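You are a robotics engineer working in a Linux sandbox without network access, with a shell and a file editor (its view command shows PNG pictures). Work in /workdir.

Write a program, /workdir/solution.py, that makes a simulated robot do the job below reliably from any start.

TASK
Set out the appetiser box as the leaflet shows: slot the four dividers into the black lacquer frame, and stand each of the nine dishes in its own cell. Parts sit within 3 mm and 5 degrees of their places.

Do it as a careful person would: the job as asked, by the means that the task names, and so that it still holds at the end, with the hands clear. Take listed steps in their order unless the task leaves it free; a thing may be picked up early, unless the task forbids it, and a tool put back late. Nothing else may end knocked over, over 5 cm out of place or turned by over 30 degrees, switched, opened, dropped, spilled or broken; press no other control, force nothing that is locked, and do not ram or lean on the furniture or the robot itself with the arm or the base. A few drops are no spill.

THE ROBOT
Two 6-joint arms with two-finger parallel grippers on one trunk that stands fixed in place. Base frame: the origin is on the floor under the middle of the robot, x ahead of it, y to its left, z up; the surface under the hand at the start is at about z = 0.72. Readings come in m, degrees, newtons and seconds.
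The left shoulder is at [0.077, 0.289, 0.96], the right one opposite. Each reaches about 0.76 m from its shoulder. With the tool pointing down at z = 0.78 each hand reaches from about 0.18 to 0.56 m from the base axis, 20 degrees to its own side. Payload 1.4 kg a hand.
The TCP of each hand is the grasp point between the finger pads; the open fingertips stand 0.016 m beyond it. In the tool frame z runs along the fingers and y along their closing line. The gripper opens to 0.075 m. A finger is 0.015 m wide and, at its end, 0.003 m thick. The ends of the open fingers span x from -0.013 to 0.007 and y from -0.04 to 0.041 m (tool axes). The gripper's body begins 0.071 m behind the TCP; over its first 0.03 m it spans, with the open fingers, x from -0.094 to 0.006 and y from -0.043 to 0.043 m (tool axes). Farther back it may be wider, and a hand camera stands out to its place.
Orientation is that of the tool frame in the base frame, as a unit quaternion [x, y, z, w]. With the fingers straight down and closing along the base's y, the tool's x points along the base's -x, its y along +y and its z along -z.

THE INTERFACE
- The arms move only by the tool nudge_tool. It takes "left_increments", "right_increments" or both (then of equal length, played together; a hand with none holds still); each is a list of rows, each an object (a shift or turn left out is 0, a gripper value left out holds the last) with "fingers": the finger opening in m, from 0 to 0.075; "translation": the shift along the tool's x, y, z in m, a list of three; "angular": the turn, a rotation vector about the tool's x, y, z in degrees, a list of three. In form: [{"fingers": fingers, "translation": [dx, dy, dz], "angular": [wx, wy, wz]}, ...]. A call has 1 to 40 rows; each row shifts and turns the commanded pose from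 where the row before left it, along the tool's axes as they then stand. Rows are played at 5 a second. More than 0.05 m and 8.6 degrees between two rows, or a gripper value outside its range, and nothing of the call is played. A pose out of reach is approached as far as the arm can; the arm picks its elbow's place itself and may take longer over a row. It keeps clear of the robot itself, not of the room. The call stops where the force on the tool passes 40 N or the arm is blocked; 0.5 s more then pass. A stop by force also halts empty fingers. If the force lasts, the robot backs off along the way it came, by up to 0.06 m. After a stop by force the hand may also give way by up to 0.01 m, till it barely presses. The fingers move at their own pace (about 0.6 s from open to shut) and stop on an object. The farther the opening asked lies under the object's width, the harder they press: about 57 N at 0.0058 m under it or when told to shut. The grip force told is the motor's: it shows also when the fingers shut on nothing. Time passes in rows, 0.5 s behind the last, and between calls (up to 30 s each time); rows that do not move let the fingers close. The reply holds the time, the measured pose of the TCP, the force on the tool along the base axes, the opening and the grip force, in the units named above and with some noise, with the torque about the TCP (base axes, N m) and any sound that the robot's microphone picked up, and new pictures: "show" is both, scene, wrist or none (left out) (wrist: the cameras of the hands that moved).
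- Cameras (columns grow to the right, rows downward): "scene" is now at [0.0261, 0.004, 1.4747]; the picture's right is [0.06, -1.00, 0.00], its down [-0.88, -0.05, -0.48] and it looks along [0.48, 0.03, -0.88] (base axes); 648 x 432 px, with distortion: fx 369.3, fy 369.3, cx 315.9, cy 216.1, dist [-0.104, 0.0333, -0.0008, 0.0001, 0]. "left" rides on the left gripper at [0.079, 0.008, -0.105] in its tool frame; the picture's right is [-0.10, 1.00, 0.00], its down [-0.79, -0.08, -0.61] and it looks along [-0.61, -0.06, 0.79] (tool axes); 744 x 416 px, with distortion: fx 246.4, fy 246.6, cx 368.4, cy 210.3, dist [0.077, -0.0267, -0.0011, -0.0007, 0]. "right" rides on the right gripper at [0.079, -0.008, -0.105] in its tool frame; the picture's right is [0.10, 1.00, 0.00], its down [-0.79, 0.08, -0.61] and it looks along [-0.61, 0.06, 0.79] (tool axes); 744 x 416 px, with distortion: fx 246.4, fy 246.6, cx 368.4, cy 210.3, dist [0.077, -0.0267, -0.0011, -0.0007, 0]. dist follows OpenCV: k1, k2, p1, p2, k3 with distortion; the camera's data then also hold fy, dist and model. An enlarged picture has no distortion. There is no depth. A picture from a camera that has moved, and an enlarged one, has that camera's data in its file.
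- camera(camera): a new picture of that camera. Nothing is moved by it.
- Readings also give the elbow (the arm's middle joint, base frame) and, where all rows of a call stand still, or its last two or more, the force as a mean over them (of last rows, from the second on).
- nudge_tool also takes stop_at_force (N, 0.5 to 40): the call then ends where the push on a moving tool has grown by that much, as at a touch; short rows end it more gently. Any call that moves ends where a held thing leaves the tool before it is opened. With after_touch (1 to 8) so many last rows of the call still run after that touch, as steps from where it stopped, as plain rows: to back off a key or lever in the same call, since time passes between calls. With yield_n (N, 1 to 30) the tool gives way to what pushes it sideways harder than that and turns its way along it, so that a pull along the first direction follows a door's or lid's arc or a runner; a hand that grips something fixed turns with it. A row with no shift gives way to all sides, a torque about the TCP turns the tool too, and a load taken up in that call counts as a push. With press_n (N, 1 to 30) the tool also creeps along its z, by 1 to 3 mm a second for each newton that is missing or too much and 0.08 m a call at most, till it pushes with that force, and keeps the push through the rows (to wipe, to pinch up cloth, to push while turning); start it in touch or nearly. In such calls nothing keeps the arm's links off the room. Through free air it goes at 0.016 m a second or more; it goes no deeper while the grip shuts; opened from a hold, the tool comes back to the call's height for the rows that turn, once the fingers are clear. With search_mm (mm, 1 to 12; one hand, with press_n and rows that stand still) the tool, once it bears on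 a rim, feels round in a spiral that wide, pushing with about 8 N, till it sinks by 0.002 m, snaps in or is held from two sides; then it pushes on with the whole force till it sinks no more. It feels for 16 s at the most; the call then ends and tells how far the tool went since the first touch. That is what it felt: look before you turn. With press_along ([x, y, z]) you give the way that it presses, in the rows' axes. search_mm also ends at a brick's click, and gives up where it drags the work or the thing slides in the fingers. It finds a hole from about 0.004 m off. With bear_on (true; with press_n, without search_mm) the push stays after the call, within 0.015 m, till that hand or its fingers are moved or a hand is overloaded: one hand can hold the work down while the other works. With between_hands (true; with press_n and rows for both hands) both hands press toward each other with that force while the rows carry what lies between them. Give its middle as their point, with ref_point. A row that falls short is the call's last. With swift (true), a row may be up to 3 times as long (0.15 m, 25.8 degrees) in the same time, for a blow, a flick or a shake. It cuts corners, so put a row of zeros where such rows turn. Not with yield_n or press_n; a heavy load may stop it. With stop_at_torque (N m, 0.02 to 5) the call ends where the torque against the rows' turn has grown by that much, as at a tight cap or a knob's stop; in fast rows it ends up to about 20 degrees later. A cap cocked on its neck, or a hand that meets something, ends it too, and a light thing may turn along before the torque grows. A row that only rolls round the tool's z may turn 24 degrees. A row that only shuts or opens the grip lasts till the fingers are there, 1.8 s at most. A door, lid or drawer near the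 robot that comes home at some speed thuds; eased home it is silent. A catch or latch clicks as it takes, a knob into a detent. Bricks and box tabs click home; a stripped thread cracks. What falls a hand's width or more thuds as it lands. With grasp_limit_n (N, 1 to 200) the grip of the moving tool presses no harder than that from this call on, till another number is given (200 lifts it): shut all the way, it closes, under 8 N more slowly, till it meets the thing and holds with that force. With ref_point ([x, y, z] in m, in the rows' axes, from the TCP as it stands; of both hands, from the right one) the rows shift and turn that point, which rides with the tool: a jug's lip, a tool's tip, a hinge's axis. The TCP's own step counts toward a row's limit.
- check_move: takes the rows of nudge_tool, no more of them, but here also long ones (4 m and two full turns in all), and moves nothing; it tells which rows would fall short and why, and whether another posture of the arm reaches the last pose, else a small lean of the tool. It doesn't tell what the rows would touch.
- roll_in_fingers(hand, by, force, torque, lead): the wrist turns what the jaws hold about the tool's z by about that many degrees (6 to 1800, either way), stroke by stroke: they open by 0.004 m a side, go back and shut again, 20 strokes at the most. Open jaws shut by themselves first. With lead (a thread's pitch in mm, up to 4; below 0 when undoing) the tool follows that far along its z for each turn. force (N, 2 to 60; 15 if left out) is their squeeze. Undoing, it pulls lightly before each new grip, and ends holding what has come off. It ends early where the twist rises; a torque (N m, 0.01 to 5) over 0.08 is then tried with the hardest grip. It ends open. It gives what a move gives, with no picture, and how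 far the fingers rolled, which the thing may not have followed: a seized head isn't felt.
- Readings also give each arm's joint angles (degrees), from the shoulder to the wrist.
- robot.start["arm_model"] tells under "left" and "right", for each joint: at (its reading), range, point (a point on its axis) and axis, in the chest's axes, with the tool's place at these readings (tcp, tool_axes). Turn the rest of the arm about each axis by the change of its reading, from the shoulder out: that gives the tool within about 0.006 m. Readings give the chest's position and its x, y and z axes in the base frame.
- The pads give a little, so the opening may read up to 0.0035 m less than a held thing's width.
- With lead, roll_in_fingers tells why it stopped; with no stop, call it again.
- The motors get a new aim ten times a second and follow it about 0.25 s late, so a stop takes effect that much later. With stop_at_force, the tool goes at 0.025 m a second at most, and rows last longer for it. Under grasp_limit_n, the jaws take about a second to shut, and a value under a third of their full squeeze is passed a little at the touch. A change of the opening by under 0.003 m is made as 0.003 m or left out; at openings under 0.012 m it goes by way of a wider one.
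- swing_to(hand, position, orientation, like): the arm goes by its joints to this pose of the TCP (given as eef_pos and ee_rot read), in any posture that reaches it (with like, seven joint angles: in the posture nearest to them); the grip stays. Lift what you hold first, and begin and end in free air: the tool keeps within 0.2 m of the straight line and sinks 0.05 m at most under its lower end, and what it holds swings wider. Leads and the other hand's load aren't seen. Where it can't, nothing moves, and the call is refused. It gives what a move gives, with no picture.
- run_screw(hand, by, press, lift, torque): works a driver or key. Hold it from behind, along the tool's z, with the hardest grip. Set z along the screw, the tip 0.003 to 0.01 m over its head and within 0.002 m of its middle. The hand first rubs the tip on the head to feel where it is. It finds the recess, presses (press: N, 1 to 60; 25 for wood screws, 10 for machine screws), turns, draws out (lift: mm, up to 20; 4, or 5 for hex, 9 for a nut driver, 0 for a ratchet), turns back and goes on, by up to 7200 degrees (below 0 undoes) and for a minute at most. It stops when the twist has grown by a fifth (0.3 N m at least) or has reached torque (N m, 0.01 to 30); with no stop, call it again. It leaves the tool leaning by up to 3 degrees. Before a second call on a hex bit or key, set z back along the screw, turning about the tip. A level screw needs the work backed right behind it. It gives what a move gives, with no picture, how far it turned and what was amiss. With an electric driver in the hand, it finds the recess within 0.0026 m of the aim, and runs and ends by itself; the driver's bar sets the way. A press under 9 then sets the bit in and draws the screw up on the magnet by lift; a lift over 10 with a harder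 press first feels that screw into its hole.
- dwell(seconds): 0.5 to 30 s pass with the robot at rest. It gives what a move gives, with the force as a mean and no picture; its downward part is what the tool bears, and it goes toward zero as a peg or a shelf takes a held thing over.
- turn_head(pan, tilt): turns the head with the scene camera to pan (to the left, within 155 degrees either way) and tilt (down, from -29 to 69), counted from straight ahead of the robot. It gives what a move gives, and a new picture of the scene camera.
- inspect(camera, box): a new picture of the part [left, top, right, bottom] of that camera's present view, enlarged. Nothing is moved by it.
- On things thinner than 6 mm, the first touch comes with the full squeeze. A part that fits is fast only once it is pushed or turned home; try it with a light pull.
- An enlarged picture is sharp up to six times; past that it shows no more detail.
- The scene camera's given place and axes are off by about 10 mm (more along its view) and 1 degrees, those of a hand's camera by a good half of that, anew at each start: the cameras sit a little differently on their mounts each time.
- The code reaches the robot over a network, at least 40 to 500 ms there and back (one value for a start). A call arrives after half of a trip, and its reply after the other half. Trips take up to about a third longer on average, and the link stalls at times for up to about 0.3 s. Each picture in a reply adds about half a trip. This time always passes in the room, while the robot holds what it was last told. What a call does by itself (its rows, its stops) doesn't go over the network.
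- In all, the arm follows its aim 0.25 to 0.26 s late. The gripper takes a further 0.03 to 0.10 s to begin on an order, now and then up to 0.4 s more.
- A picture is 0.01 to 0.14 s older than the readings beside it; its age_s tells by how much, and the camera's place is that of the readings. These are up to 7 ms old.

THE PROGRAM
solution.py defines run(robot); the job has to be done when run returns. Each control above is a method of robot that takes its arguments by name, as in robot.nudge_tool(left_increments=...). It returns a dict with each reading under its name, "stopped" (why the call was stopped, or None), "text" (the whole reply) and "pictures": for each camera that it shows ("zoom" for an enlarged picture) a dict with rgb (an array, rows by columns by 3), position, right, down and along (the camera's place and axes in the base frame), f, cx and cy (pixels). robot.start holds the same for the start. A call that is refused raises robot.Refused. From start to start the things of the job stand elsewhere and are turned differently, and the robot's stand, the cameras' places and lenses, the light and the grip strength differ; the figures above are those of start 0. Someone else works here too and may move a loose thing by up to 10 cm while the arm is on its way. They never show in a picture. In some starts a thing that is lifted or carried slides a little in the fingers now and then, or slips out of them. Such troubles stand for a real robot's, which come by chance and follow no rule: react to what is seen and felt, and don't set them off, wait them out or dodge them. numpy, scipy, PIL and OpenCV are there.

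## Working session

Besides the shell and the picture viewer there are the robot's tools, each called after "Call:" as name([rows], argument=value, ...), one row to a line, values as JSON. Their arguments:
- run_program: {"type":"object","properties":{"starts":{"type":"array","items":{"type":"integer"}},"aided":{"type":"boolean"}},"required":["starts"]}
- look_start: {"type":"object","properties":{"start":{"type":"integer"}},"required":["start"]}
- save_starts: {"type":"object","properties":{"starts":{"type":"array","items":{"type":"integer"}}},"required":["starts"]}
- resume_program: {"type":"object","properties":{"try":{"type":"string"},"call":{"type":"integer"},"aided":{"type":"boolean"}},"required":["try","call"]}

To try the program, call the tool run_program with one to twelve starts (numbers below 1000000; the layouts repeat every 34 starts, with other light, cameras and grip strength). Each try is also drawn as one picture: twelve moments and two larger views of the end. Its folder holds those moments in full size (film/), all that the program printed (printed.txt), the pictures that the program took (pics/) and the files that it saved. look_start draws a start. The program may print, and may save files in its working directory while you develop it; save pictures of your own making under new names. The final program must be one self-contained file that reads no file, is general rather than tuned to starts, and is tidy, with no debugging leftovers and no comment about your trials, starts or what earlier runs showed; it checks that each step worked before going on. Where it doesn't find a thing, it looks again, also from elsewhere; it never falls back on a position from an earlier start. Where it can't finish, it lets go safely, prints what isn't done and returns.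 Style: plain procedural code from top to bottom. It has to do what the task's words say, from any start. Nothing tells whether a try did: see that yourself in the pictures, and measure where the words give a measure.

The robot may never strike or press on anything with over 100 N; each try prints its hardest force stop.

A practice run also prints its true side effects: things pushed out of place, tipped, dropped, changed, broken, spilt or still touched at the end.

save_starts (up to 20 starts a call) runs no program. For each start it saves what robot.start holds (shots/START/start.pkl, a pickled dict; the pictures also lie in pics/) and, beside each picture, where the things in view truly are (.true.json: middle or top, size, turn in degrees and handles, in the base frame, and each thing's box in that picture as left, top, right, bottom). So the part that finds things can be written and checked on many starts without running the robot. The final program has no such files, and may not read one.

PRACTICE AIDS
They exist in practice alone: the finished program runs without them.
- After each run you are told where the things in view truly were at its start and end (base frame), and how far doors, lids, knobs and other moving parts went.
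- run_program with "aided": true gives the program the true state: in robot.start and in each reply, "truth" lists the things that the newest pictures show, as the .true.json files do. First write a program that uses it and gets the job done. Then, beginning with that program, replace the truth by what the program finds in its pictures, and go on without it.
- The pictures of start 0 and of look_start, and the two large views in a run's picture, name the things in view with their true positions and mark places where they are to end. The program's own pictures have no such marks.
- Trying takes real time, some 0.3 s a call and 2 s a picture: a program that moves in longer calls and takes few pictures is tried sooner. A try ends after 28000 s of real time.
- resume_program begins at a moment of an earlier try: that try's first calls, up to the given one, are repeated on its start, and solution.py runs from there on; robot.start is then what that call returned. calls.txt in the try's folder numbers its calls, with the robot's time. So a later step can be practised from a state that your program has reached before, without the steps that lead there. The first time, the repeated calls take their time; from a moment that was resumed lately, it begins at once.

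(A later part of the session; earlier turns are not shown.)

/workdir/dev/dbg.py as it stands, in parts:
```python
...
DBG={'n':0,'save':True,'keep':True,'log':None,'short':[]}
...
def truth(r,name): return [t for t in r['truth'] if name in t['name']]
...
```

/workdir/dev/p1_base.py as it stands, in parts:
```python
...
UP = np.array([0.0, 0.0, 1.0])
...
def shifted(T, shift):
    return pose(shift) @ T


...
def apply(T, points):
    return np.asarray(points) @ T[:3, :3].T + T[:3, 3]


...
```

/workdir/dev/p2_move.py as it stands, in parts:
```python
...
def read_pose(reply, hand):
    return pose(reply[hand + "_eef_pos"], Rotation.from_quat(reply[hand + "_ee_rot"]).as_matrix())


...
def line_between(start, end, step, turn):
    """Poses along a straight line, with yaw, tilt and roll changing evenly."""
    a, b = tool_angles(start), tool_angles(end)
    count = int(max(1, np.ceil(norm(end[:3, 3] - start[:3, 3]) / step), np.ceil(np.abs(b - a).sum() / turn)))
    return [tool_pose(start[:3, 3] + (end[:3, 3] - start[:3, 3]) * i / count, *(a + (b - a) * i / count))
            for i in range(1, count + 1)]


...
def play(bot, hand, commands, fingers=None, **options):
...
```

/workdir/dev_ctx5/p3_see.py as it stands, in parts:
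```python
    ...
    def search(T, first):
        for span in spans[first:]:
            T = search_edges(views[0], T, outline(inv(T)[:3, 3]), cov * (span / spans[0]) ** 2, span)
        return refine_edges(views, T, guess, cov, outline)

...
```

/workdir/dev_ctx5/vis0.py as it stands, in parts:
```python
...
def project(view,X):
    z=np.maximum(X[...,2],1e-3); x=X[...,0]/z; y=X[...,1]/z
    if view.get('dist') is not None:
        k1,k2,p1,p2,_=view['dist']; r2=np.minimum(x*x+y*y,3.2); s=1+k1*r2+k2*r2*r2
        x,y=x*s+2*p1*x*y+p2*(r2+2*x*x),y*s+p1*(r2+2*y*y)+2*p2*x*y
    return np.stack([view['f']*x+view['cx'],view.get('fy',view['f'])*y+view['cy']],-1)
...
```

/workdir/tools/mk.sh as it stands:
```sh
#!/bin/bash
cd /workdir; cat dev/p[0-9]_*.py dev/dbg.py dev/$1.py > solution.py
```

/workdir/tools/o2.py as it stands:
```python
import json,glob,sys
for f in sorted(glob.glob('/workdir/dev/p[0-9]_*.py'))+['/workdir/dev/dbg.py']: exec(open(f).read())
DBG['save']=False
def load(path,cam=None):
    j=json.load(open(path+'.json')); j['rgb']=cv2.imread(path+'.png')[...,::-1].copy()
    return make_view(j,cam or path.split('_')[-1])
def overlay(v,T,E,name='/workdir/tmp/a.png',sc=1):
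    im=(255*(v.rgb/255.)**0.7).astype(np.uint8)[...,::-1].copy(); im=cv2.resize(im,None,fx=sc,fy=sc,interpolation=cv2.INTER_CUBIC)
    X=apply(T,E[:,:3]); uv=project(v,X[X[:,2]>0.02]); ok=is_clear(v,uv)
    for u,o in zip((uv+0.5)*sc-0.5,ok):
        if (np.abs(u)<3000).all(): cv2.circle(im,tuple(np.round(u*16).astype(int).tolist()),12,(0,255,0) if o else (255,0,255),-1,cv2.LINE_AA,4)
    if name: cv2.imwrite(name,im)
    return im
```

Call:
run_program(starts=[106,112,115,116,117,118,119,120], aided=true)

```text
start 106: the program ran to its end; ended at 510 s after 292 calls; force stops 0; side effects: none; picture: runs/027_start106/film.png
truly, at the start (base frame, m): lacquer frame middle [0.551, -0.078, 0.735], turned -88.0 degrees; red divider middle [0.44, 0.298, 0.735], turned 0.0 degrees; pale divider middle [0.44, 0.246, 0.735], turned 0.0 degrees; red divider middle [0.44, 0.194, 0.735], turned 0.0 degrees; pale divider middle [0.44, 0.142, 0.735], turned 0.0 degrees; edamame dish middle [0.364, -0.541, 0.742], turned 144.0 degrees; tofu dish middle [0.501, -0.273, 0.742], turned 90.0 degrees; pumpkin dish middle [0.298, -0.121, 0.742], turned -85.0 degrees; black bean dish middle [0.606, -0.26, 0.742], turned -80.0 degrees; radish dish middle [0.354, -0.313, 0.742], turned -156.0 degrees; roe dish middle [0.304, -0.204, 0.742], turned -56.0 degrees; omelette dish middle [0.263, 0.033, 0.742], turned -136.0 degrees; cucumber dish middle [0.554, -0.458, 0.742], turned 117.0 degrees; plum dish middle [0.634, -0.341, 0.742], turned 64.0 degrees
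truly, at the end (base frame, m): lacquer frame middle [0.444, -0.027, 0.735], turned -92.0 degrees; red divider middle [0.408, -0.025, 0.739], turned -92.0 degrees; pale divider middle [0.44, 0.246, 0.735], turned 0.0 degrees; red divider middle [0.481, -0.028, 0.739], turned -92.0 degrees; pale divider middle [0.443, -0.064, 0.739], turned -2.0 degrees; edamame dish middle [0.364, -0.541, 0.742], turned 144.0 degrees; tofu dish middle [0.501, -0.273, 0.742], turned 90.0 degrees; pumpkin dish middle [0.446, -0.331, 0.742], turned -128.0 degrees; black bean dish middle [0.606, -0.26, 0.742], turned -80.0 degrees; radish dish middle [0.354, -0.313, 0.742], turned -156.0 degrees; roe dish middle [0.304, -0.204, 0.742], turned -56.0 degrees; omelette dish middle [0.263, 0.033, 0.742], turned -136.0 degrees; cucumber dish middle [0.554, -0.458, 0.742], turned 117.0 degrees; plum dish middle [0.634, -0.341, 0.742], turned 64.0 degrees; sushi boat leaflet middle [0.43, 0.741, 0.873], turned 180.0 degrees
Setback: the left hand fell short of its goal
Setback: the left hand fell short of its goal
Setback: the left hand fell short of its goal
Setback: the left hand fell short of its goal
Not done: a pale divider, the edamame dish, the tofu dish, the pumpkin dish, the

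start 112: the program crashed; ended at 484 s after 251 calls; force stops 1, the hardest at 42 N; side effects: hb high1 is still touched; picture: runs/027_start112/film.png
truly, at the start (base frame, m): lacquer frame middle [0.491, 0.019, 0.735], turned -98.0 degrees; red divider middle [0.39, 0.348, 0.735], turned 0.0 degrees; pale divider middle [0.39, 0.296, 0.735], turned 0.0 degrees; red divider middle [0.39, 0.244, 0.735], turned 0.0 degrees; pale divider middle [0.39, 0.192, 0.735], turned 0.0 degrees; edamame dish middle [0.343, -0.28, 0.742], turned -52.0 degrees; tofu dish middle [0.223, -0.144, 0.742], turned -98.0 degrees; pumpkin dish middle [0.245, -0.24, 0.742], turned 69.0 degrees; black bean dish middle [0.431, -0.299, 0.742], turned 168.0 degrees; radish dish middle [0.363, -0.404, 0.742], turned -48.0 degrees; roe dish middle [0.541, -0.373, 0.742], turned 125.0 degrees; omelette dish middle [0.233, -0.379, 0.742], turned -63.0 degrees; cucumber dish middle [0.277, 0.058, 0.742], turned 137.0 degrees; plum dish middle [0.434, -0.166, 0.742], turned -101.0 degrees
truly, at the end (base frame, m): lacquer frame middle [0.394, 0.001, 0.735], turned -89.0 degrees; red divider middle [0.357, 0.0, 0.739], turned -89.0 degrees; pale divider middle [0.39, 0.296, 0.735], turned 0.0 degrees; red divider middle [0.431, 0.001, 0.739], turned -89.0 degrees; pale divider middle [0.391, -0.036, 0.753], turned 0.0 degrees; edamame dish middle [0.343, -0.28, 0.742], turned -52.0 degrees; tofu dish middle [0.223, -0.144, 0.742], turned -98.0 degrees; pumpkin dish middle [0.245, -0.24, 0.742], turned 69.0 degrees; black bean dish middle [0.431, -0.299, 0.742], turned 168.0 degrees; radish dish middle [0.363, -0.404, 0.742], turned -48.0 degrees; roe dish middle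 [0.541, -0.373, 0.742], turned 125.0 degrees; omelette dish middle [0.233, -0.379, 0.742], turned -63.0 degrees; cucumber dish middle [0.402, 0.426, 0.742], turned -155.0 degrees; plum dish middle [0.434, -0.166, 0.742], turned -101.0 degrees
Setback: the left hand fell short of its goal
Setback: the left hand fell short of its goal
Setback: the left hand fell short of its goal
Setback: stopped in row 5 (left hand): the force on the tool passed its limit a
Traceback (most recent call last):
  File "solution.py", line 1584, in run
    job(proxy)
    ~~~^^^^^^^
  File "solution.py", line 1527, in run
    give_up(bot)
    ~~~~~~~^^^^^
  File "solution.py", line 1509, in give_up
    carry(bot, "left", shifted(bot.bar_from, 0.08 * UP), shifted(bot.bar_from, 0.02 * UP))
    ~~~~~^^^^^^^^^^^^^^^^^^^^^^^^^^^^^^^^^^^^^^^^^^^^^^^^^^^^^^^^^^^^^^^^^^^^^^^^^^^^^^^^^
  File "solution.py", line 283, in carry
    move(bot, hand, *[goal @ inv(in_hand(bot, bot.state)) for goal in goals], **options)
    ~~~~^^^^^^^^^^^^^^^^^^^^^^^^^^^^^^^^^^^^^^^^^^^^^^^^^^^^^^^^^^^^^^^^^^^^^^^^^^^^^^^^
  File "solution.py", line 273, in move
    play(bot, hand, commands_for(bot, hand, goals, step), fingers, **options)
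    ~~~~^^^^^^^^^^^^^^^^^^^^^^^^^^^^^^^^^^^^^^^^^^^^^^^^^^^^^^^^^^^^^^^^^^^^^
  File "solution.py", line 267, in play
    raise Trouble(bot.reply["stopped"] or f"the {hand} hand fell short of its goal")
<run_path>.Trouble: the left hand fell short of its goal

start 115: the program ran to its end; ended at 1104 s after 806 calls; force stops 0; side effects: none; picture: runs/027_start115/film.png
truly, at the start (base frame, m): lacquer frame middle [0.557, 0.115, 0.735], turned -97.0 degrees; red divider middle [0.54, 0.448, 0.735], turned 0.0 degrees; pale divider middle [0.54, 0.396, 0.735], turned 0.0 degrees; red divider middle [0.54, 0.344, 0.735], turned 0.0 degrees; pale divider middle [0.54, 0.292, 0.735], turned 0.0 degrees; edamame dish middle [0.461, -0.235, 0.742], turned 23.0 degrees; tofu dish middle [0.641, -0.129, 0.742], turned -95.0 degrees; pumpkin dish middle [0.568, -0.107, 0.742], turned -92.0 degrees; black bean dish middle [0.39, -0.084, 0.742], turned -120.0 degrees; radish dish middle [0.535, -0.402, 0.742], turned 172.0 degrees; roe dish middle [0.47, -0.07, 0.742], turned -173.0 degrees; omelette dish middle [0.702, -0.371, 0.742], turned -53.0 degrees; cucumber dish middle [0.383, -0.321, 0.742], turned 123.0 degrees; plum dish middle [0.73, -0.122, 0.742], turned -29.0 degrees
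truly, at the end (base frame, m): lacquer frame middle [0.432, -0.005, 0.735], turned -91.0 degrees; red divider middle [0.395, -0.004, 0.739], turned -91.0 degrees; pale divider middle [0.432, 0.032, 0.739], turned -1.0 degrees; red divider middle [0.469, -0.005, 0.739], turned -91.0 degrees; pale divider middle [0.432, -0.042, 0.739], turned -1.0 degrees; edamame dish middle [0.507, 0.068, 0.75], turned 52.0 degrees; tofu dish middle [0.507, -0.007, 0.75], turned -77.0 degrees; pumpkin dish middle [0.504, -0.079, 0.75], turned -86.0 degrees; black bean dish middle [0.434, 0.069, 0.75], turned -108.0 degrees; radish dish middle [0.432, -0.005, 0.75], turned -134.0 degrees; roe dish middle [0.431, -0.077, 0.75], turned -171.0 degrees; omelette dish middle [0.36, 0.07, 0.75], turned 24.0 degrees; cucumber dish middle [0.358, -0.003, 0.75], turned 172.0 degrees; plum dish middle [0.554, -0.27, 0.742], turned 69.0 degrees; lantern leaflet middle [0.48, -0.711, 0.873], turned 0.0 degrees
Setback: stopped in row 6 (right hand): the held thing left the tool; the comma
Setback: the plum dish is not to be seen
Setback: the plum dish is not to be seen
Setback: the plum dish is not to be seen
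Not done: the plum dish

start 116: the program ran to its end; ended at 1044 s after 2371 calls; force stops 0; side effects: none; picture: runs/027_start116/film.png
truly, at the start (base frame, m): lacquer frame middle [0.474, 0.075, 0.735], turned 88.0 degrees; red divider middle [0.39, 0.398, 0.735], turned 0.0 degrees; pale divider middle [0.39, 0.346, 0.735], turned 0.0 degrees; red divider middle [0.39, 0.294, 0.735], turned 0.0 degrees; pale divider middle [0.39, 0.242, 0.735], turned 0.0 degrees; edamame dish middle [0.361, -0.387, 0.742], turned -60.0 degrees; tofu dish middle [0.634, -0.214, 0.742], turned -93.0 degrees; pumpkin dish middle [0.472, -0.233, 0.742], turned 144.0 degrees; black bean dish middle [0.233, -0.403, 0.742], turned -174.0 degrees; radish dish middle [0.264, -0.037, 0.742], turned 56.0 degrees; roe dish middle [0.566, -0.101, 0.742], turned -118.0 degrees; omelette dish middle [0.231, -0.156, 0.742], turned 134.0 degrees; cucumber dish middle [0.664, -0.307, 0.742], turned 125.0 degrees; plum dish middle [0.464, -0.137, 0.742], turned -50.0 degrees
truly, at the end (base frame, m): lacquer frame middle [0.416, -0.001, 0.735], turned 93.0 degrees; red divider middle [0.379, -0.003, 0.739], turned -87.0 degrees; pale divider middle [0.414, 0.035, 0.739], turned 3.0 degrees; red divider middle [0.453, 0.001, 0.739], turned -87.0 degrees; pale divider middle [0.417, -0.038, 0.739], turned 3.0 degrees; edamame dish middle [0.485, 0.076, 0.75], turned 2.0 degrees; tofu dish middle [0.49, 0.002, 0.75], turned -68.0 degrees; pumpkin dish middle [0.493, -0.07, 0.75], turned 154.0 degrees; black bean dish middle [0.411, 0.072, 0.75], turned -33.0 degrees; radish dish middle [0.417, -0.002, 0.75], turned 52.0 degrees; roe dish middle [0.42,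 -0.074, 0.75], turned -88.0 degrees; omelette dish middle [0.231, -0.156, 0.742], turned 134.0 degrees; cucumber dish middle [0.664, -0.307, 0.742], turned 125.0 degrees; plum dish middle [0.412, -0.206, 0.742], turned -65.0 degrees
Setback: stopped in row 11 (right hand): the held thing left the tool; the comm
Setback: the omelette dish is out of reach
Setback: the omelette dish is out of reach
Setback: the omelette dish is out of reach
Not done: the omelette dish, the cucumber dish, the plum dish

start 117: the program ran to its end; ended at 1052 s after 730 calls; force stops 0; side effects: none; picture: runs/027_start117/film.png
truly, at the start (base frame, m): lacquer frame middle [0.521, 0.115, 0.735], turned -99.0 degrees; red divider middle [0.44, 0.448, 0.735], turned 0.0 degrees; pale divider middle [0.44, 0.396, 0.735], turned 0.0 degrees; red divider middle [0.44, 0.344, 0.735], turned 0.0 degrees; pale divider middle [0.44, 0.292, 0.735], turned 0.0 degrees; edamame dish middle [0.47, -0.178, 0.742], turned -164.0 degrees; tofu dish middle [0.582, -0.336, 0.742], turned 174.0 degrees; pumpkin dish middle [0.292, 0.119, 0.742], turned 121.0 degrees; black bean dish middle [0.45, -0.071, 0.742], turned -71.0 degrees; radish dish middle [0.316, -0.016, 0.742], turned 138.0 degrees; roe dish middle [0.655, -0.194, 0.742], turned 147.0 degrees; omelette dish middle [0.343, -0.123, 0.742], turned 174.0 degrees; cucumber dish middle [0.673, -0.098, 0.742], turned 154.0 degrees; plum dish middle [0.393, -0.303, 0.742], turned -21.0 degrees
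truly, at the end (base frame, m): lacquer frame middle [0.369, 0.006, 0.735], turned -90.0 degrees; red divider middle [0.333, 0.006, 0.739], turned -90.0 degrees; pale divider middle [0.37, 0.043, 0.739], turned 0.0 degrees; red divider middle [0.406, 0.006, 0.739], turned -90.0 degrees; pale divider middle [0.369, -0.031, 0.739], turned 0.0 degrees; edamame dish middle [0.442, 0.079, 0.75], turned -136.0 degrees; tofu dish middle [0.442, 0.005, 0.75], turned -143.0 degrees; pumpkin dish middle [0.442, -0.067, 0.75], turned 116.0 degrees; black bean dish middle [0.37, 0.08, 0.75], turned -51.0 degrees; radish dish middle [0.371, 0.006, 0.75], turned 135.0 degrees; roe dish middle [0.369, -0.068, 0.75], turned 173.0 degrees; omelette dish middle [0.295, 0.08, 0.75], turned -160.0 degrees; cucumber dish middle [0.296, 0.006, 0.75], turned -171.0 degrees; plum dish middle [0.296, -0.067, 0.75], turned 24.0 degrees; lantern leaflet middle [0.38, -0.711, 0.873], turned 0.0 degrees
The four dividers are in and the nine dishes stand in their cells.

start 118: the program ran to its end; ended at 955 s after 706 calls; force stops 0; side effects: none; picture: runs/027_start118/film.png
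truly, at the start (base frame, m): lacquer frame middle [0.545, 0.125, 0.735], turned 165.0 degrees; red divider middle [0.49, 0.448, 0.735], turned 0.0 degrees; pale divider middle [0.49, 0.396, 0.735], turned 0.0 degrees; red divider middle [0.49, 0.344, 0.735], turned 0.0 degrees; pale divider middle [0.49, 0.292, 0.735], turned 0.0 degrees; edamame dish middle [0.635, -0.24, 0.742], turned 51.0 degrees; tofu dish middle [0.315, -0.305, 0.742], turned 30.0 degrees; pumpkin dish middle [0.349, 0.079, 0.742], turned -136.0 degrees; black bean dish middle [0.625, -0.11, 0.742], turned 100.0 degrees; radish dish middle [0.32, -0.082, 0.742], turned -117.0 degrees; roe dish middle [0.449, -0.176, 0.742], turned -117.0 degrees; omelette dish middle [0.46, -0.327, 0.742], turned 86.0 degrees; cucumber dish middle [0.685, -0.336, 0.742], turned -162.0 degrees; plum dish middle [0.474, -0.079, 0.742], turned -95.0 degrees
truly, at the end (base frame, m): lacquer frame middle [0.412, 0.006, 0.735], turned -179.0 degrees; red divider middle [0.376, 0.006, 0.739], turned -89.0 degrees; pale divider middle [0.412, 0.044, 0.739], turned 1.0 degrees; red divider middle [0.449, 0.007, 0.739], turned -89.0 degrees; pale divider middle [0.414, -0.03, 0.739], turned 1.0 degrees; edamame dish middle [0.484, 0.082, 0.75], turned 87.0 degrees; tofu dish middle [0.485, 0.007, 0.75], turned 28.0 degrees; pumpkin dish middle [0.488, -0.066, 0.75], turned -130.0 degrees; black bean dish middle [0.41, 0.08, 0.75], turned 129.0 degrees; radish dish middle [0.414, 0.007, 0.75], turned -117.0 degrees; roe dish middle [0.414, -0.067, 0.75], turned -101.0 degrees; omelette dish middle [0.338, 0.078, 0.75], turned 145.0 degrees; cucumber dish middle [0.339, 0.006, 0.75], turned -110.0 degrees; plum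 dish middle [0.342, -0.069, 0.75], turned -83.0 degrees; lantern leaflet middle [0.43, -0.711, 0.873], turned 0.0 degrees
The four dividers are in and the nine dishes stand in their cells.

start 119: the program ran to its end; ended at 799 s after 565 calls; force stops 0; side effects: none; picture: runs/027_start119/film.png
truly, at the start (base frame, m): lacquer frame middle [0.48, 0.05, 0.735], turned -88.0 degrees; red divider middle [0.39, 0.398, 0.735], turned 0.0 degrees; pale divider middle [0.39, 0.346, 0.735], turned 0.0 degrees; red divider middle [0.39, 0.294, 0.735], turned 0.0 degrees; pale divider middle [0.39, 0.242, 0.735], turned 0.0 degrees; edamame dish middle [0.369, -0.172, 0.742], turned 73.0 degrees; tofu dish middle [0.442, -0.325, 0.742], turned 73.0 degrees; pumpkin dish middle [0.284, -0.058, 0.742], turned -24.0 degrees; black bean dish middle [0.235, 0.095, 0.742], turned -77.0 degrees; radish dish middle [0.577, -0.158, 0.742], turned -5.0 degrees; roe dish middle [0.62, -0.277, 0.742], turned -114.0 degrees; omelette dish middle [0.274, -0.234, 0.742], turned -111.0 degrees; cucumber dish middle [0.449, -0.216, 0.742], turned -173.0 degrees; plum dish middle [0.357, -0.275, 0.742], turned 99.0 degrees
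truly, at the end (base frame, m): lacquer frame middle [0.412, 0.001, 0.735], turned -89.0 degrees; red divider middle [0.375, 0.0, 0.739], turned -89.0 degrees; pale divider middle [0.411, 0.038, 0.739], turned 1.0 degrees; red divider middle [0.448, 0.001, 0.739], turned -89.0 degrees; pale divider middle [0.412, -0.036, 0.739], turned 0.0 degrees; edamame dish middle [0.484, 0.075, 0.75], turned 92.0 degrees; tofu dish middle [0.485, 0.001, 0.75], turned 113.0 degrees; pumpkin dish middle [0.486, -0.072, 0.75], turned -43.0 degrees; black bean dish middle [0.411, 0.073, 0.75], turned -62.0 degrees; radish dish middle [0.413, 0.001, 0.75], turned 20.0 degrees; roe dish middle [0.412, -0.073, 0.75], turned -83.0 degrees; omelette dish middle [0.338, 0.074, 0.75], turned -115.0 degrees; cucumber dish middle [0.338, 0.0, 0.75], turned -138.0 degrees; plum dish middle [0.34, -0.074, 0.75], turned 134.0 degrees; lantern leaflet middle [0.33, -0.761, 0.873], turned 0.0 degrees
The four dividers are in and the nine dishes stand in their cells.

start 120: the program ran to its end; ended at 934 s after 561 calls; force stops 0; side effects: none; picture: runs/027_start120/film.png
truly, at the start (base frame, m): lacquer frame middle [0.547, -0.024, 0.735], turned -4.0 degrees; red divider middle [0.44, 0.298, 0.735], turned 0.0 degrees; pale divider middle [0.44, 0.246, 0.735], turned 0.0 degrees; red divider middle [0.44, 0.194, 0.735], turned 0.0 degrees; pale divider middle [0.44, 0.142, 0.735], turned 0.0 degrees; edamame dish middle [0.52, -0.484, 0.742], turned -89.0 degrees; tofu dish middle [0.262, -0.207, 0.742], turned -147.0 degrees; pumpkin dish middle [0.371, -0.211, 0.742], turned 118.0 degrees; black bean dish middle [0.602, -0.295, 0.742], turned -70.0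 degrees; radish dish middle [0.369, -0.481, 0.742], turned 153.0 degrees; roe dish middle [0.273, -0.297, 0.742], turned 119.0 degrees; omelette dish middle [0.487, -0.273, 0.742], turned 173.0 degrees; cucumber dish middle [0.283, 0.035, 0.742], turned -143.0 degrees; plum dish middle [0.383, -0.326, 0.742], turned 155.0 degrees
truly, at the end (base frame, m): lacquer frame middle [0.463, -0.032, 0.735], turned 0.0 degrees; red divider middle [0.426, -0.032, 0.739], turned -90.0 degrees; pale divider middle [0.463, 0.005, 0.739], turned 0.0 degrees; red divider middle [0.5, -0.032, 0.739], turned -90.0 degrees; pale divider middle [0.462, -0.068, 0.739], turned 0.0 degrees; edamame dish middle [0.536, 0.042, 0.75], turned -30.0 degrees; tofu dish middle [0.536, -0.032, 0.75], turned 167.0 degrees; pumpkin dish middle [0.535, -0.106, 0.75], turned 124.0 degrees; black bean dish middle [0.462, 0.042, 0.75], turned -29.0 degrees; radish dish middle [0.464, -0.031, 0.75], turned -140.0 degrees; roe dish middle [0.462, -0.105, 0.75], turned 85.0 degrees; omelette dish middle [0.39, 0.043, 0.75], turned -144.0 degrees; cucumber dish middle [0.389, -0.031, 0.75], turned -160.0 degrees; plum dish middle [0.389, -0.105, 0.75], turned -168.0 degrees; sushi boat leaflet middle [0.43, 0.741, 0.873], turned 180.0 degrees
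The four dividers are in and the nine dishes stand in their cells.
```

```bash
cd /workdir; python3 tools/sum.py 027 | cut -c1-700; grep -hE "TEXT|STOP" runs/027_start106/log.txt runs/027_start112/log.txt | cut -c1-330 | sed -n '1,2p;5,9p'
```

```text
106 F a F R: A(-1,1,3) . t t h =3 R: A(-1,-2,2) . t h h h =3 P: A(-0,-1,-1) . t t h h h A(1,1,-6) . t t t t h <#242 steer_bar left hand out of reach, approached as far as the arm> !the left hand fell short of its goa! <#243 back_off left hand out of reach, approached as far as the arm> <#246 travel left hand out of reach, approached as far as the arm> !the left hand fell short of its goa! <#247 back_off left hand out of reach, approached as far as the arm> <#250 travel left hand out of reach, approached as far as the arm> !the left hand fell short of its goa! P: A(1,1,-13) . t h h =1 !the left hand fell short of its goa! !Not done: a pale divider, the edamame dish, ! | head max 0.0
112 F a F <#68 grip left hand out of reach, approached as far as the arm> !the left hand fell short of its goa! R: A(-1,1,1) . t t t h =2 R: A(-1,-1,-0) . t t t h =1 P: A(1,1,0) . h !the left hand fell short of its goa! P: A(-7,-4,15) . <#222 steer_bar left hand out of reach, approached as far as the arm> !the left hand fell short of its goa! P: A(-2,-1,11) . h <#247 steer_bar row 5 (left hand): the force on the tool passed its > !stopped in row 5 (left hand): the f! <#248 back_off left hand out of reach, approached as far as the arm> <#249 grip stops so far: 1, the hardest at 42 N> <#250 back_off stops so far: 1, the hardest at 42 N> <#251 give_up left hand out of reach, approached as far a
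115 F a F a F a F R: A(-3,6,1) . t t h =2 R: A(-0,-0,1) . t t t t h h =3 P: A(1,-6,1) . t t h =0 P: A(0,0,0) . t h =1 eda+++++ eda++ tof a tof++ pum+ bla+ rad+ roe+ ome a ome+ cuc+++ plu a plu <#668 carry_dish row 6 (right hand): the held thing left the tool; th> !stopped in row 6 (right hand): the ! Sr !the plum dish is not to be seen! Sr !the plum dish is not to be seen! Sr !the plum dish is not to be seen! !Not done: the plum dish! | head max 1.7
116 F a F a <#72 carry_dish row 11 (right hand): the held thing left the tool; t> !stopped in row 11 (right hand): the! F Ss R: A(0,-0,6) . t h =2 R: A(-1,2,1) . t t h h h =2 P: A(2,0,1) . t h =0 P: A(0,-1,0) . t h =0 eda+ tof+++ tof+++ pum+ bla++++ rad+ roe+ ome a !the omelette dish is out of reach! ome a !the omelette dish is out of reach! ome a !the omelette dish is out of reach! !Not done: the omelette dish, the cucumber di! | head max 1.8
117 F a F a F a F a F R: A(-0,2,0) . t h =2 R: A(-1,-1,0) . t h h =4 P: A(1,-0,0) . t h =0 P: A(-0,1,0) . t t h =1 eda+ eda+ tof+++ tof++++ pum+ pum+++ bla+ rad+ roe a roe+ ome++ cuc a cuc+ plu+ !The four dividers are in and the nine dishes! | head max 1.6
118 F a F a F a F R: A(1,-0,-1) . t t t h =3 R: A(1,-4,0) . t h =4 P: A(-0,-0,0) . t h h =0 P: A(0,-0,0) . t t t h =1 eda+ eda+ tof+ pum+++ pum++++ pum++ bla+ rad+ roe+ ome++ cuc a cuc++ plu+ !The four dividers are in and the nine dishes! | head max 1.2
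119 F a F R: A(-1,-1,0) . t h =3 R: A(-1,-1,-1) . t t h =1 P: A(1,2,-0) . t h =1 P: A(-0,2,1) . t t h =1 eda++++ eda+ tof+ pum+ bla+ rad++++ roe+ ome+ cuc+ plu+ !The four dividers are in and the nine dishes! | head max 1.2
120 F R: A(-0,-2,0) . t t h h =3 R: A(-3,-0,0) . t h =3 P: A(1,-0,1) . t h =1 P: A(-1,1,0) . t t h =1 eda++ eda+++ tof+ pum+++ bla++++ rad+ roe+ ome+ cuc+ plu+ !The four dividers are in and the nine dishes! | head max 1.5
      #242 424.4s l ['steer_bar', 'feel_in'] 38 p=[0.3818, -0.0691, 0.7706] w=0.004 g=54.8 F=[0.3, 0.4, 1.7]  TEXT left hand out of reach, approached as far as the arm can: row 10 (row 10: the arm can't take that pose from this posture; short by 0.003 m and 1.0 degrees)
      #243 425.4s l ['back_off', 'run'] 7 p=[0.3807, -0.0679, 0.7811] w=0.004 g=54.7 F=[0.2, -0.4, -0.4]  TEXT left hand out of reach, approached as far as the arm can: row 2 (row 2: joint 4 at its end (1 is at the shoulder); short by 0.005 m and 0.0 degrees)
      #250 431.3s l ['travel', 'park'] 1 p=[0.3709, -0.0581, 0.8279] w=0.004 g=55.5 F=[2.9, -3.5, -1.6]  TEXT left hand out of reach, approached as far as the arm can: row 1 (row 1: joint 4 at its end (1 is at the shoulder); short by 0.01 m and 0.0 degrees)
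      #68 108.3s l ['grip', 'drag_frame'] 1 p=[0.2789, -0.0037, 0.7546] w=0.0258 g=0.0 F=[-0.6, 0.4, 0.3]  TEXT left hand out of reach, approached as far as the arm can: row 1 (row 1: the arm can't take that pose from this posture; short by 0.0 m and 3.0 degrees)
      #222 418.5s l ['steer_bar', 'feel_in'] 39 p=[0.3231, -0.0299, 0.7639] w=0.0042 g=51.9 F=[-5.7, 4.1, 16.5]  TEXT left hand out of reach, approached as far as the arm can: row 1 (row 1: the arm would meet the robot's body; short by 0.004 m and 1.0 degrees)
      #247 480.3s l ['steer_bar', 'engage_bar'] 6 p=[0.3192, -0.0402, 0.7645] w=0.0042 g=52.1 F=[-6.7, 1.9, 13.2] STOP stopped in row 5 (left hand): the force on the tool passed its limit at 42 N (the readings are from after the stop); the commanded pose is now the measured one TEXT stops so far: 1, the hardest at 42 N
      #248 481.2s l ['back_off', 'run'] 7 p=[0.3193, -0.0405, 0.7652] w=0.0042 g=52.0 F=[-5.6, -0.5, 8.4]  TEXT left hand out of reach, approached as far as the arm can: row 1 (row 1: the arm would meet the robot's body; short by 0.006 m and 0.0 degrees) stops so far: 1, the hardest at 42 N
```

```bash
cd /workdir && grep -A1 -E "^   bar|== bar|^   home|steer_bar" runs/027_start112/log.txt | grep -E "^   bar|== bar|home T|lag" | sed -e 's/held.*trim/trim/' | cut -c1-110 | awk '/lag/{l=$0;next}{print $0, l; l=""}' | sed 's/  */ /g' | head -28; echo; grep -E "^   bar|== bar|^   home" runs/027_start106/log.txt | sed 's/  */ /g' | cut -c1-170 | sed -n 14,34p
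```

```text
== bar ('red', -90, 0.03667) [ 0.3857 -0.0063 -0.0141] 
 bar [ 14.28 -12.76 32.58 0.24 8.86 -0.14] trim [0. 0. 0. 0.] lag [-13.39 -3.89 -1.42]
 bar [ 15.08 -13.65 11.22 -0.15 9.4 0.02] trim [0. 0. 0. 0.] lag [-12.68 -4.6 -2.2 ]
 bar [ 5.43 -6.5 11.58 -0.34 11.19 0.17] trim [-3.56 6. 1.25 0. ] lag [-11.96 -10.35 -2.36]
 bar [ 5.64 -3.5 11.56 -0.37 11.72 0.34] trim [-3.56 8. 1.25 0. ] lag [-11.53 -11.14 -1.93]
 bar [ 0.86 -0.85 12.5 -0.57 10.39 1.07] trim [-3.56 8. 1.25 0. ] lag [-10.13 -8.3 -1.75]
 bar [-0.44 -0.89 7.73 0.09 0.87 0.59] trim [-3.56 8. 1.25 0. ] lag [-10.01 -8.79 -4.3 ]
 home True [0.4 2. ] [-0.5, 0.6, 0.8] lag [-9.73 -5.12 2.49]
== bar ('red', -90, -0.03667) [ 0.3868 -0.0083 -0.0108] 
 bar [ 14.53 -13.17 31.74 0.01 9.42 0.29] trim [0. 0. 0. 0.] lag [-12.71 -4.5 -1.76]
 bar [ 13.68 -12.87 11.11 0.01 9.06 0.15] trim [0. 0. 0. 0.] lag [-12.66 -4.28 -2.54]
 bar [ 5.41 -5.05 11.7 -0.2 10.94 0.44] trim [-2.58 6. 1.32 0. ] lag [-10.9 -9.98 -2.91]
 bar [ 4.95 -3.63 11.38 -0.19 11.22 0.34] trim [-2.58 8. 1.32 0. ] lag [-11.58 -10.02 -2.77]
 bar [ 0.91 -1.11 12.39 -0.42 10.03 0.87] trim [-2.58 8. 1.32 0. ] lag [-9.97 -7.41 -2.02]
 bar [-0.75 -1.02 9.01 0.18 0.31 0.38] trim [-2.58 8. 1.32 0. ] lag [-10.11 -7.9 -3.46]
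 home True [-1.8 1. ] [-0.5, -0.2, -0.2] lag [-9.98 -3.97 2.9 ]
== bar ('pale', 0, -0.03667) [ 0.3873 -0.0087 -0.0115] 
 bar [-5.78 -4.45 29.06 -0.84 9.23 0.25] trim [0. 0. 0. 0.] lag [-13.67 -5.26 -2.04]
 bar [-5.89 -4.52 22.34 -0.34 2.78 0.09] trim [0. 0. 0. 0.] lag [-13.55 -5.17 3.22]
 bar [-10.28 -11.77 27.51 -1.24 0.4 -1.25] trim [ 6. 3.16 -6. 0. ] lag [-6.11 -8.24 6.27]
== bar ('pale', 0, -0.03667) [ 0.388 -0.0087 -0.0143] lag [ -8.9 -14.77 18.6 ]
 bar [ 7.81 3.86 19.07 -0.43 10.32 0.73] trim [0. 0. 0. 0.] lag [ -9.01 2.54 -13.42]
 bar [15.04 9.03 9.09 -0.02 14.43 2.29] trim [0. 0. 0. 0.] lag [-1.7 4.55 -1.57]
== bar ('pale', 0, -0.03667) [ 0.388 -0.0084 -0.0132] lag [19.88 13.2 -5.19]
 bar [-7.93 -0.37 21.7 0.64 7.03 -0.79] trim [0. 0. 0. 0.] lag [-9.31 -2.25 -8.18]
 bar [-10.1 -0.5 22.83 -0.28 -4.19 -0.27] trim [0. 0. 0. 0.] lag [-12.5 0.53 -3.19]
 bar [-8.96 -2.12 22.92 -0.24 -3.96 0.13] trim [ 6. 0.35 -6. 0. ] lag [-4.59 -1.3 0.7 ]

 bar [ 0.84 -0.84 9.18 -0.45 1.42 -0.64] held [-0.87 -0.53 -3.09 0.25 -2.39 0.29] [1, 1, 0] [1.8, -5.7, -0.5] trim [0.98 0.27 0.47 0.56]
 home True [-0.5 2.9] [-2.1, 1.6, -0.4]
== bar ('pale', 0, -0.03667) [ 0.4438 -0.033 0.005 ]
 bar [10.93 -1.22 35.46 -0.08 11.53 -0.13] held [-0.08 0.02 -0.72 -0.2 -1.33 -0.25] [1, 1, 1] [0.2, 0.2, 1.5] trim [0. 0. 0. 0.]
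 bar [10.59 -0.06 13.42 -0.1 8.95 -0.02] held [ 0.17 0.22 -2.51 -0.12 0.18 -0.2 ] [1, 1, 0] [0.0, 2.1, 0.5] trim [0. 0. 0. 0.]
 bar [ 5.1 0.31 10.44 0.21 11.2 -0.24] held [ 0.17 0.23 -2.41 -0.12 0.12 -0.21] [1, 1, 0] [3.5, -3.0, -0.3] trim [-0.41 0.05 -0.29 0. ]
 bar [ 1.26 -1.94 11.45 -0.21 10.95 -0.18] held [ 0.17 0.25 -2.12 -0.11 0.19 -0.2 ] [1, 1, 0] [3.7, -3.7, -0.1] trim [-0.41 -0.17 -0.29 0. ]
 bar [ 0.4 -2.31 11.37 0.12 3.6 -0.55] held [ 0.18 0.3 -3.43 -0.1 -3.02 -0.19] [1, 1, 0] [-2.4, 3.1, 1.3] trim [-0.41 -0.17 -0.29 0. ]
 bar [ 1.82 -2.23 8.76 -0.09 4.01 -0.74] held [ 0.22 0.53 -3.79 -0.1 -5.97 -0.15] [1, 1, 0] [-2.3, 4.5, 0.8] trim [-0.41 -0.17 -0.29 -0.08]
 bar [ 0.7 -2.91 10.46 -0.13 1.96 -1.01] held [ 0.22 0.55 -3.78 -0.1 -6.47 -0.14] [1, 1, 0] [-1.4, 4.7, 0.1] trim [-0.41 -0.17 -0.29 -0.02]
 bar [ 5.31 1.99 36.09 -0.26 9.01 0.84] held [ 1.09 0.43 0.58 -0.26 -6.25 -0.17] [1, 1, 1] [1.3, 0.7, 0.8] trim [0. 0. 0. 0.]
 bar [ 9.02 -3.5 15.9 -0.12 9.82 -0.34] held [ 1.1 0.51 -3.51 -0.24 -5.89 -0.15] [1, 1, 0] [-1.3, 1.8, 1.3] trim [0. 0. 0. 0.]
 bar [ 5.64 -0.52 9.93 0.28 11.41 -1.1 ] held [ 1.1 0.54 -3.33 -0.23 -6.11 -0.15] [1, 1, 0] [4.9, -2.7, 1.3] trim [ 0.69 2.45 -2.03 0. ]
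 bar [ 6.22 -0.22 9.05 0.14 12.03 -0.61] held [ 1.09 0.51 -3.07 -0.23 -6.35 -0.15] [1, 1, 0] [3.9, -3.8, 1.2] trim [ 0.69 2.81 -2.03 0. ]
 bar [ 6.26 -0.21 8.65 -0.11 11.98 -0.5 ] held [ 1.08 0.52 -2.98 -0.23 -6.31 -0.15] [1, 1, 0] [4.3, -3.4, 0.6] trim [ 0.69 2.96 -2.03 0. ]
 bar [ 0.99 -1.91 9.65 -0.16 11.29 -0.63] held [ 1.08 0.5 -2.96 -0.23 -6.55 -0.15] [1, 1, 0] [3.5, -4.5, -1.4] trim [ 0.69 3.11 -2.03 0. ]
 bar [ 1.08 -2.57 8.93 0.66 4.13 -1.59] held [ 1.09 0.49 -4.13 -0.22 -10.93 -0.15] [1, 1, 0] [-1.2, 0.8, -0.1] trim [ 0.69 3.11 -2.03 0. ]
== bar ('pale', 0, -0.03667) [ 0.4431 -0.032 -0.0107]
 bar [ 9.76 3.25 34.76 -0.77 11.63 0.68] held [ 1.27 0.33 0.89 -0.31 -12.74 -0.15] [1, 1, 1] [0.2, 0.5, 1.9] trim [0. 0. 0. 0.]
 bar [10.81 1.29 14.6 -0.22 10.35 -0.19] held [ 1.25 0.3 0.77 -0.31 -12.75 -0.16] [1, 1, 0] [-4.3, 4.3, 0.3] trim [0. 0. 0. 0.]
 bar [ 1.9 -2.52 10.29 -0.11 11.13 -0.81] held [ 1.34 0.4 -0.96 -0.27 -12.44 -0.14] [1, 1, 0] [-1.9, 2.2, -1.5] trim [-0.57 -0.9 -1.12 0. ]
```

```bash
cd /workdir && python3 - <<'E'
import re,glob,numpy as np
np.set_printoptions(precision=1,suppress=True,linewidth=150)
for d in sorted(glob.glob('runs/027_*')):
    L=open(d+'/log.txt').read().split('\n'); out={}
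    for a,b in zip(L,L[1:]):
        if a.strip().startswith('#') and b.strip().startswith('lag'):
            h=a.split()[2]; k=re.search(r"\['(\w+)', '(\w+)",a); k=k.group(2) if k.group(1)=='travel' else k.group(1)
            v=[float(x) for x in re.findall(r'-?\d+\.?\d*',b)]
            out.setdefault((h,k),[]).append(v)
    print(d[-3:],' '.join(f"{h}:{k[:6]}{np.mean(v,0)}±{np.std(v,0).mean():.1f}" for (h,k),v in sorted(out.items()) if k in('park','take_bar','carry_dish') and len(v)>3))
E
```

```text
106 l:park[-2.3  2.6 -5.1]±6.7 l:take_b[-0.5 -0.4  0.6]±1.0 r:park[ 0.1 -0.4 -0.8]±0.9
112 l:park[-5.3 -1.5 -4.6]±4.6 l:take_b[-12.7  -4.8  -2.4]±0.8 r:park[ 0.3 -0.1 -0.1]±0.4
115 l:carry_[-0.9 -0.3 -0.1]±1.2 l:park[-0.3  0.7 -1.2]±0.8 l:take_b[-0.7 -0.1  0.4]±0.9 r:carry_[ 1.3 -1.5  0.6]±10.5 r:park[-0.1  0.1 -1. ]±0.8
116 l:carry_[1.6 2.5 0.5]±1.2 l:park[ 0.5  1.2 -0.8]±1.1 l:take_b[1.  1.4 0.2]±0.8 r:carry_[-0.1  0.5  1.9]±5.2 r:park[ 0.1 -0.5 -0.4]±1.1
117 l:carry_[-0.7  0.7  0. ]±1.4 l:park[-0.6 -0.  -1.4]±0.8 l:take_b[-1.3  0.2  0.3]±0.9 r:carry_[-0.4 -0.4  0.3]±1.3 r:park[ 0.2 -0.2 -0.9]±1.0
118 l:carry_[-0.6  0.7  0.2]±1.2 l:park[-0.1  0.3 -1.1]±0.8 l:take_b[-0.6 -0.   0.2]±0.8 r:carry_[-0.1 -0.2  0.3]±1.3 r:park[-0.1 -0.2 -0.9]±0.7
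119 l:carry_[-0.3 -0.4  0.4]±1.2 l:park[-0.2  0.2 -1.2]±1.0 l:take_b[-0.3 -0.2  0.3]±0.8 r:carry_[-0.5  0.2  0.4]±1.3 r:park[-0.2 -0.  -0.7]±1.0
120 l:carry_[-0.9  0.8  0. ]±1.2 l:park[-0.5  0.7 -0.9]±0.8 l:take_b[-0.6  0.   0.3]±0.7 r:carry_[-0.3  0.1  1. ]±1.1 r:park[-0.  -0.4 -0.5]±0.7
```

```bash
cd /workdir && for s in 115 116; do grep -E "TRUTH" runs/027_start$s/log.txt | head -2 | grep -oE "\('[a-z ]+', \[[^]]*\], [-0-9.]+, [1-9][0-9.]*\)"; grep -B6 -A1 -m1 "held thing left" runs/027_start$s/log.txt | grep -E "#" | cut -c1-300; done; ls runs/027_start115/pics | tail -45 | grep png | tr '\n' ' '
```

```text
('plum dish', [0.554, -0.27, 0.742], 69.0, 180)
('plum dish', [0.554, -0.27, 0.742], 69.0, 180)
      #666 935.8s r ['grip', 'close_on_dish'] 1 p=[0.517, -0.1794, 0.7605] w=0.0509 g=29.0 F=[-0.2, -0.5, 3.1]  
      #667 937.0s r ['carry_dish', 'bring_dish'] 3 p=[0.5158, -0.179, 0.7673] w=0.0509 g=29.2 F=[-2.0, -0.1, -0.9]  
      #668 939.9s r ['carry_dish', 'bring_dish'] 16 p=[0.4878, -0.1591, 0.8321] w=0.0118 g=0.1 F=[-1.5, -0.9, 0.8] STOP stopped in row 6 (right hand): the held thing left the tool; the commanded pose is now the measured one 
      #70 95.5s r ['grip', 'close_on_dish'] 1 p=[0.4633, -0.1326, 0.7624] w=0.0509 g=26.0 F=[-3.1, -1.8, 0.7]  
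      #71 96.7s r ['carry_dish', 'bring_dish'] 3 p=[0.4628, -0.1327, 0.7704] w=0.0509 g=25.0 F=[0.8, 0.1, -2.0]  
      #72 100.0s r ['carry_dish', 'bring_dish'] 15 p=[0.4111, -0.2407, 0.8346] w=0.0217 g=0.1 F=[0.8, 1.5, -0.8] STOP stopped in row 11 (right hand): the held thing left the tool; the commanded pose is now the measured one 
806_zoom.png 807_scene.png 808_scene.png 809_scene.png 810_scene.png 811_scene.png 812_scene.png 815_left.png 818_left.png 821_left.png 826_right.png 829_right.png 832_right.png 835_scene.png 836_scene.png 837_zoom.png 838_zoom.png 839_zoom.png 840_zoom.png 841_zoom.png 842_zoom.png 843_zoom.png 844_zoom.png 
```

```bash
cd /workdir && python3 - <<'E'
import cv2,numpy as np
exec(open('tools/o2.py').read())
ims=[]
for d,n,p in (('027_start115','835_scene',[0.554,-0.27,0.742]),('027_start115','826_right',[0.554,-0.27,0.742]),('027_start115','829_right',[0.554,-0.27,0.742]),('027_start115','832_right',[0.554,-0.27,0.742])):
    v=load(f'runs/{d}/pics/{n}'); u=project(v,apply(inv(v.pose),[p]))[0].astype(int)
    im=cv2.copyMakeBorder(v.rgb[...,::-1],100,100,100,100,0)[u[1]+50:u[1]+150,u[0]+50:u[0]+150]
    if im.shape[:2]==(100,100): ims.append(cv2.resize(im,None,fx=3,fy=3,interpolation=cv2.INTER_CUBIC))
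cv2.imwrite('tmp/a.png',np.hstack(ims))
E
grep -E "TRUTH|black bean" runs/025_start109/log.txt | tail -3 | cut -c1-200; ls runs/025_start109/ | grep -E "standing" | tail -5
```

```text
== black bean [0.3882 0.015  0.01  ]
PRINT Setback: the black bean dish is not where it was
PRINT Not done: the black bean dish, the radish dish, the roe dish, the omelette dish, the cucumber dish, the plum dish
d169_standing_dish_s0.jpg
d170_standing_dish_s0.jpg
d172_standing_dish_s0.jpg
d173_standing_dish_s0.jpg
d174_standing_dish_s0.jpg
```

View /workdir/tmp/a.png

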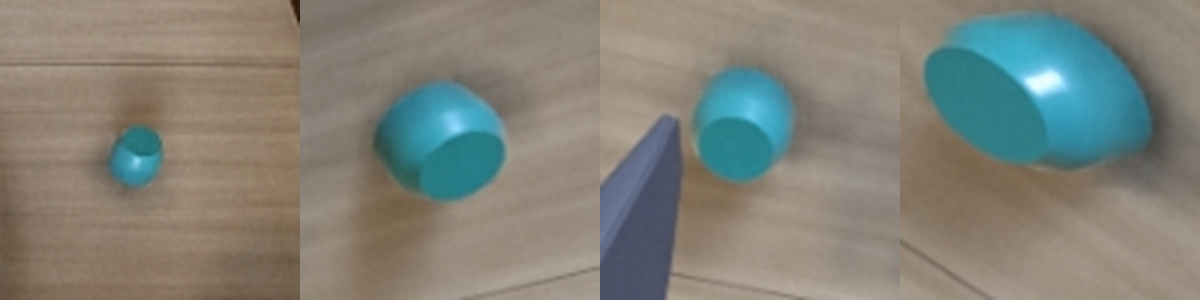

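```bash
cd /workdir && sed -n 660,669p runs/027_start115/calls.txt; grep -E "#66[0-8] |set plum" runs/027_start115/log.txt | cut -c1-170; cat > dev/e14.py <<'E'
FORCE=28
def run(robot):
    DBG['log']=open('log.txt','w')
    r=robot.start; T=read_pose(r,'right'); bot=SimpleNamespace(robot=robot,reply=r,command={'right':T})
    def show(tag):
        r=robot.camera(camera='scene'); t=truth(r,'plum')
        print(tag,bot.reply['time_s'],bot.reply['right_width'],bot.reply['right_finger_force'],bot.reply['right_eef_pos'],[(x['centre'],x['yaw'],x['tilt']) for x in t])
    try:
        play(bot,'right',[T],0.0,grasp_limit_n=FORCE); show('closed')
        a=shifted(T,0.01*UP); play(bot,'right',line_between(T,a,0.005,7))
        b=shifted(T,0.07*UP); c=shifted(b,[-0.15,0.1,0])
        for k in range(4):
            play(bot,'right',line_between(bot.command['right'],b,0.02,7)+line_between(b,c,0.02,7)); show('over')
            play(bot,'right',line_between(c,b,0.02,7))
    except Trouble as e:
        print(e); show('lost'); robot.dwell(seconds=2); show('later')
E
bash tools/mk.sh e14
```

```text
660 930.2 s inspect
661 930.6 s check_move
662 932.0 s nudge_tool
663 932.0 s inspect
664 933.6 s nudge_tool
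665 933.6 s inspect
666 935.8 s nudge_tool
667 937.0 s nudge_tool
668 939.9 s nudge_tool
669 940.7 s nudge_tool
   set plum right None
   set plum right namespace(spot=array([ 0.3586, -0.0769]), tilt=5, take_yaw=14.579347491920137, put_yaw=36.75942113948555)
      #662 932.0s r ['take_dish', 'move_dish'] 4 p=[0.5163, -0.1788, 0.7892] w=0.0701 g=0.0 F=[0.9, 0.0, 1.1]  
      #664 933.6s r ['take_dish', 'move_dish'] 4 p=[0.5165, -0.1789, 0.7618] w=0.0701 g=0.2 F=[0.3, 0.3, 1.4]  
      #666 935.8s r ['grip', 'close_on_dish'] 1 p=[0.517, -0.1794, 0.7605] w=0.0509 g=29.0 F=[-0.2, -0.5, 3.1]  
      #667 937.0s r ['carry_dish', 'bring_dish'] 3 p=[0.5158, -0.179, 0.7673] w=0.0509 g=29.2 F=[-2.0, -0.1, -0.9]  
      #668 939.9s r ['carry_dish', 'bring_dish'] 16 p=[0.4878, -0.1591, 0.8321] w=0.0118 g=0.1 F=[-1.5, -0.9, 0.8] STOP stopped in row 6 (right hand): the held thing left
```

Call:
resume_program(try="027_start115", call=665, aided=true)

```text
start 115: the program ran to its end; ended at 942 s after 7 calls; force stops 0; side effects: none; picture: runs/028_start115/film.png
truly, at the start (base frame, m): lacquer frame middle [0.557, 0.115, 0.735], turned -97.0 degrees; red divider middle [0.54, 0.448, 0.735], turned 0.0 degrees; pale divider middle [0.54, 0.396, 0.735], turned 0.0 degrees; red divider middle [0.54, 0.344, 0.735], turned 0.0 degrees; pale divider middle [0.54, 0.292, 0.735], turned 0.0 degrees; edamame dish middle [0.461, -0.235, 0.742], turned 23.0 degrees; tofu dish middle [0.641, -0.129, 0.742], turned -95.0 degrees; pumpkin dish middle [0.568, -0.107, 0.742], turned -92.0 degrees; black bean dish middle [0.39, -0.084, 0.742], turned -120.0 degrees; radish dish middle [0.535, -0.402, 0.742], turned 172.0 degrees; roe dish middle [0.47,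 -0.07, 0.742], turned -173.0 degrees; omelette dish middle [0.702, -0.371, 0.742], turned -53.0 degrees; cucumber dish middle [0.383, -0.321, 0.742], turned 123.0 degrees; plum dish middle [0.73, -0.122, 0.742], turned -29.0 degrees
truly, at the end (base frame, m): lacquer frame middle [0.432, -0.005, 0.735], turned -91.0 degrees; red divider middle [0.395, -0.004, 0.739], turned -91.0 degrees; pale divider middle [0.432, 0.032, 0.739], turned -1.0 degrees; red divider middle [0.469, -0.005, 0.739], turned -91.0 degrees; pale divider middle [0.432, -0.042, 0.739], turned -1.0 degrees; edamame dish middle [0.507, 0.068, 0.75], turned 52.0 degrees; tofu dish middle [0.507, -0.007, 0.75], turned -77.0 degrees; pumpkin dish middle [0.504, -0.079, 0.75], turned -86.0 degrees; black bean dish middle [0.434, 0.069, 0.75], turned -108.0 degrees; radish dish middle [0.432, -0.005, 0.75], turned -134.0 degrees; roe dish middle [0.431, -0.077, 0.75], turned -171.0 degrees; omelette dish middle [0.36, 0.07, 0.75], turned 24.0 degrees; cucumber dish middle [0.358, -0.003, 0.75], turned 172.0 degrees; plum dish middle [0.541, -0.268, 0.742], turned 60.0 degrees
closed 935.6 0.0509 29.2 [0.517, -0.1793, 0.7604] [([0.517, -0.178, 0.743], -28.0, 0)]
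stopped in row 6 (right hand): the held thing left the tool; the commanded pose is now the measured one
lost 939.7 0.0112 0.1 [0.4811, -0.1557, 0.8288] [([0.541, -0.268, 0.742], 60.0, 180)]
later 939.7 0.0112 0.1 [0.4811, -0.1557, 0.8288] [([0.541, -0.268, 0.742], 60.0, 180)]
```

```bash
cd /workdir && sed -i 's/^FORCE=28/FORCE=7/' dev/e14.py && bash tools/mk.sh e14
```

```text
(no output)
```

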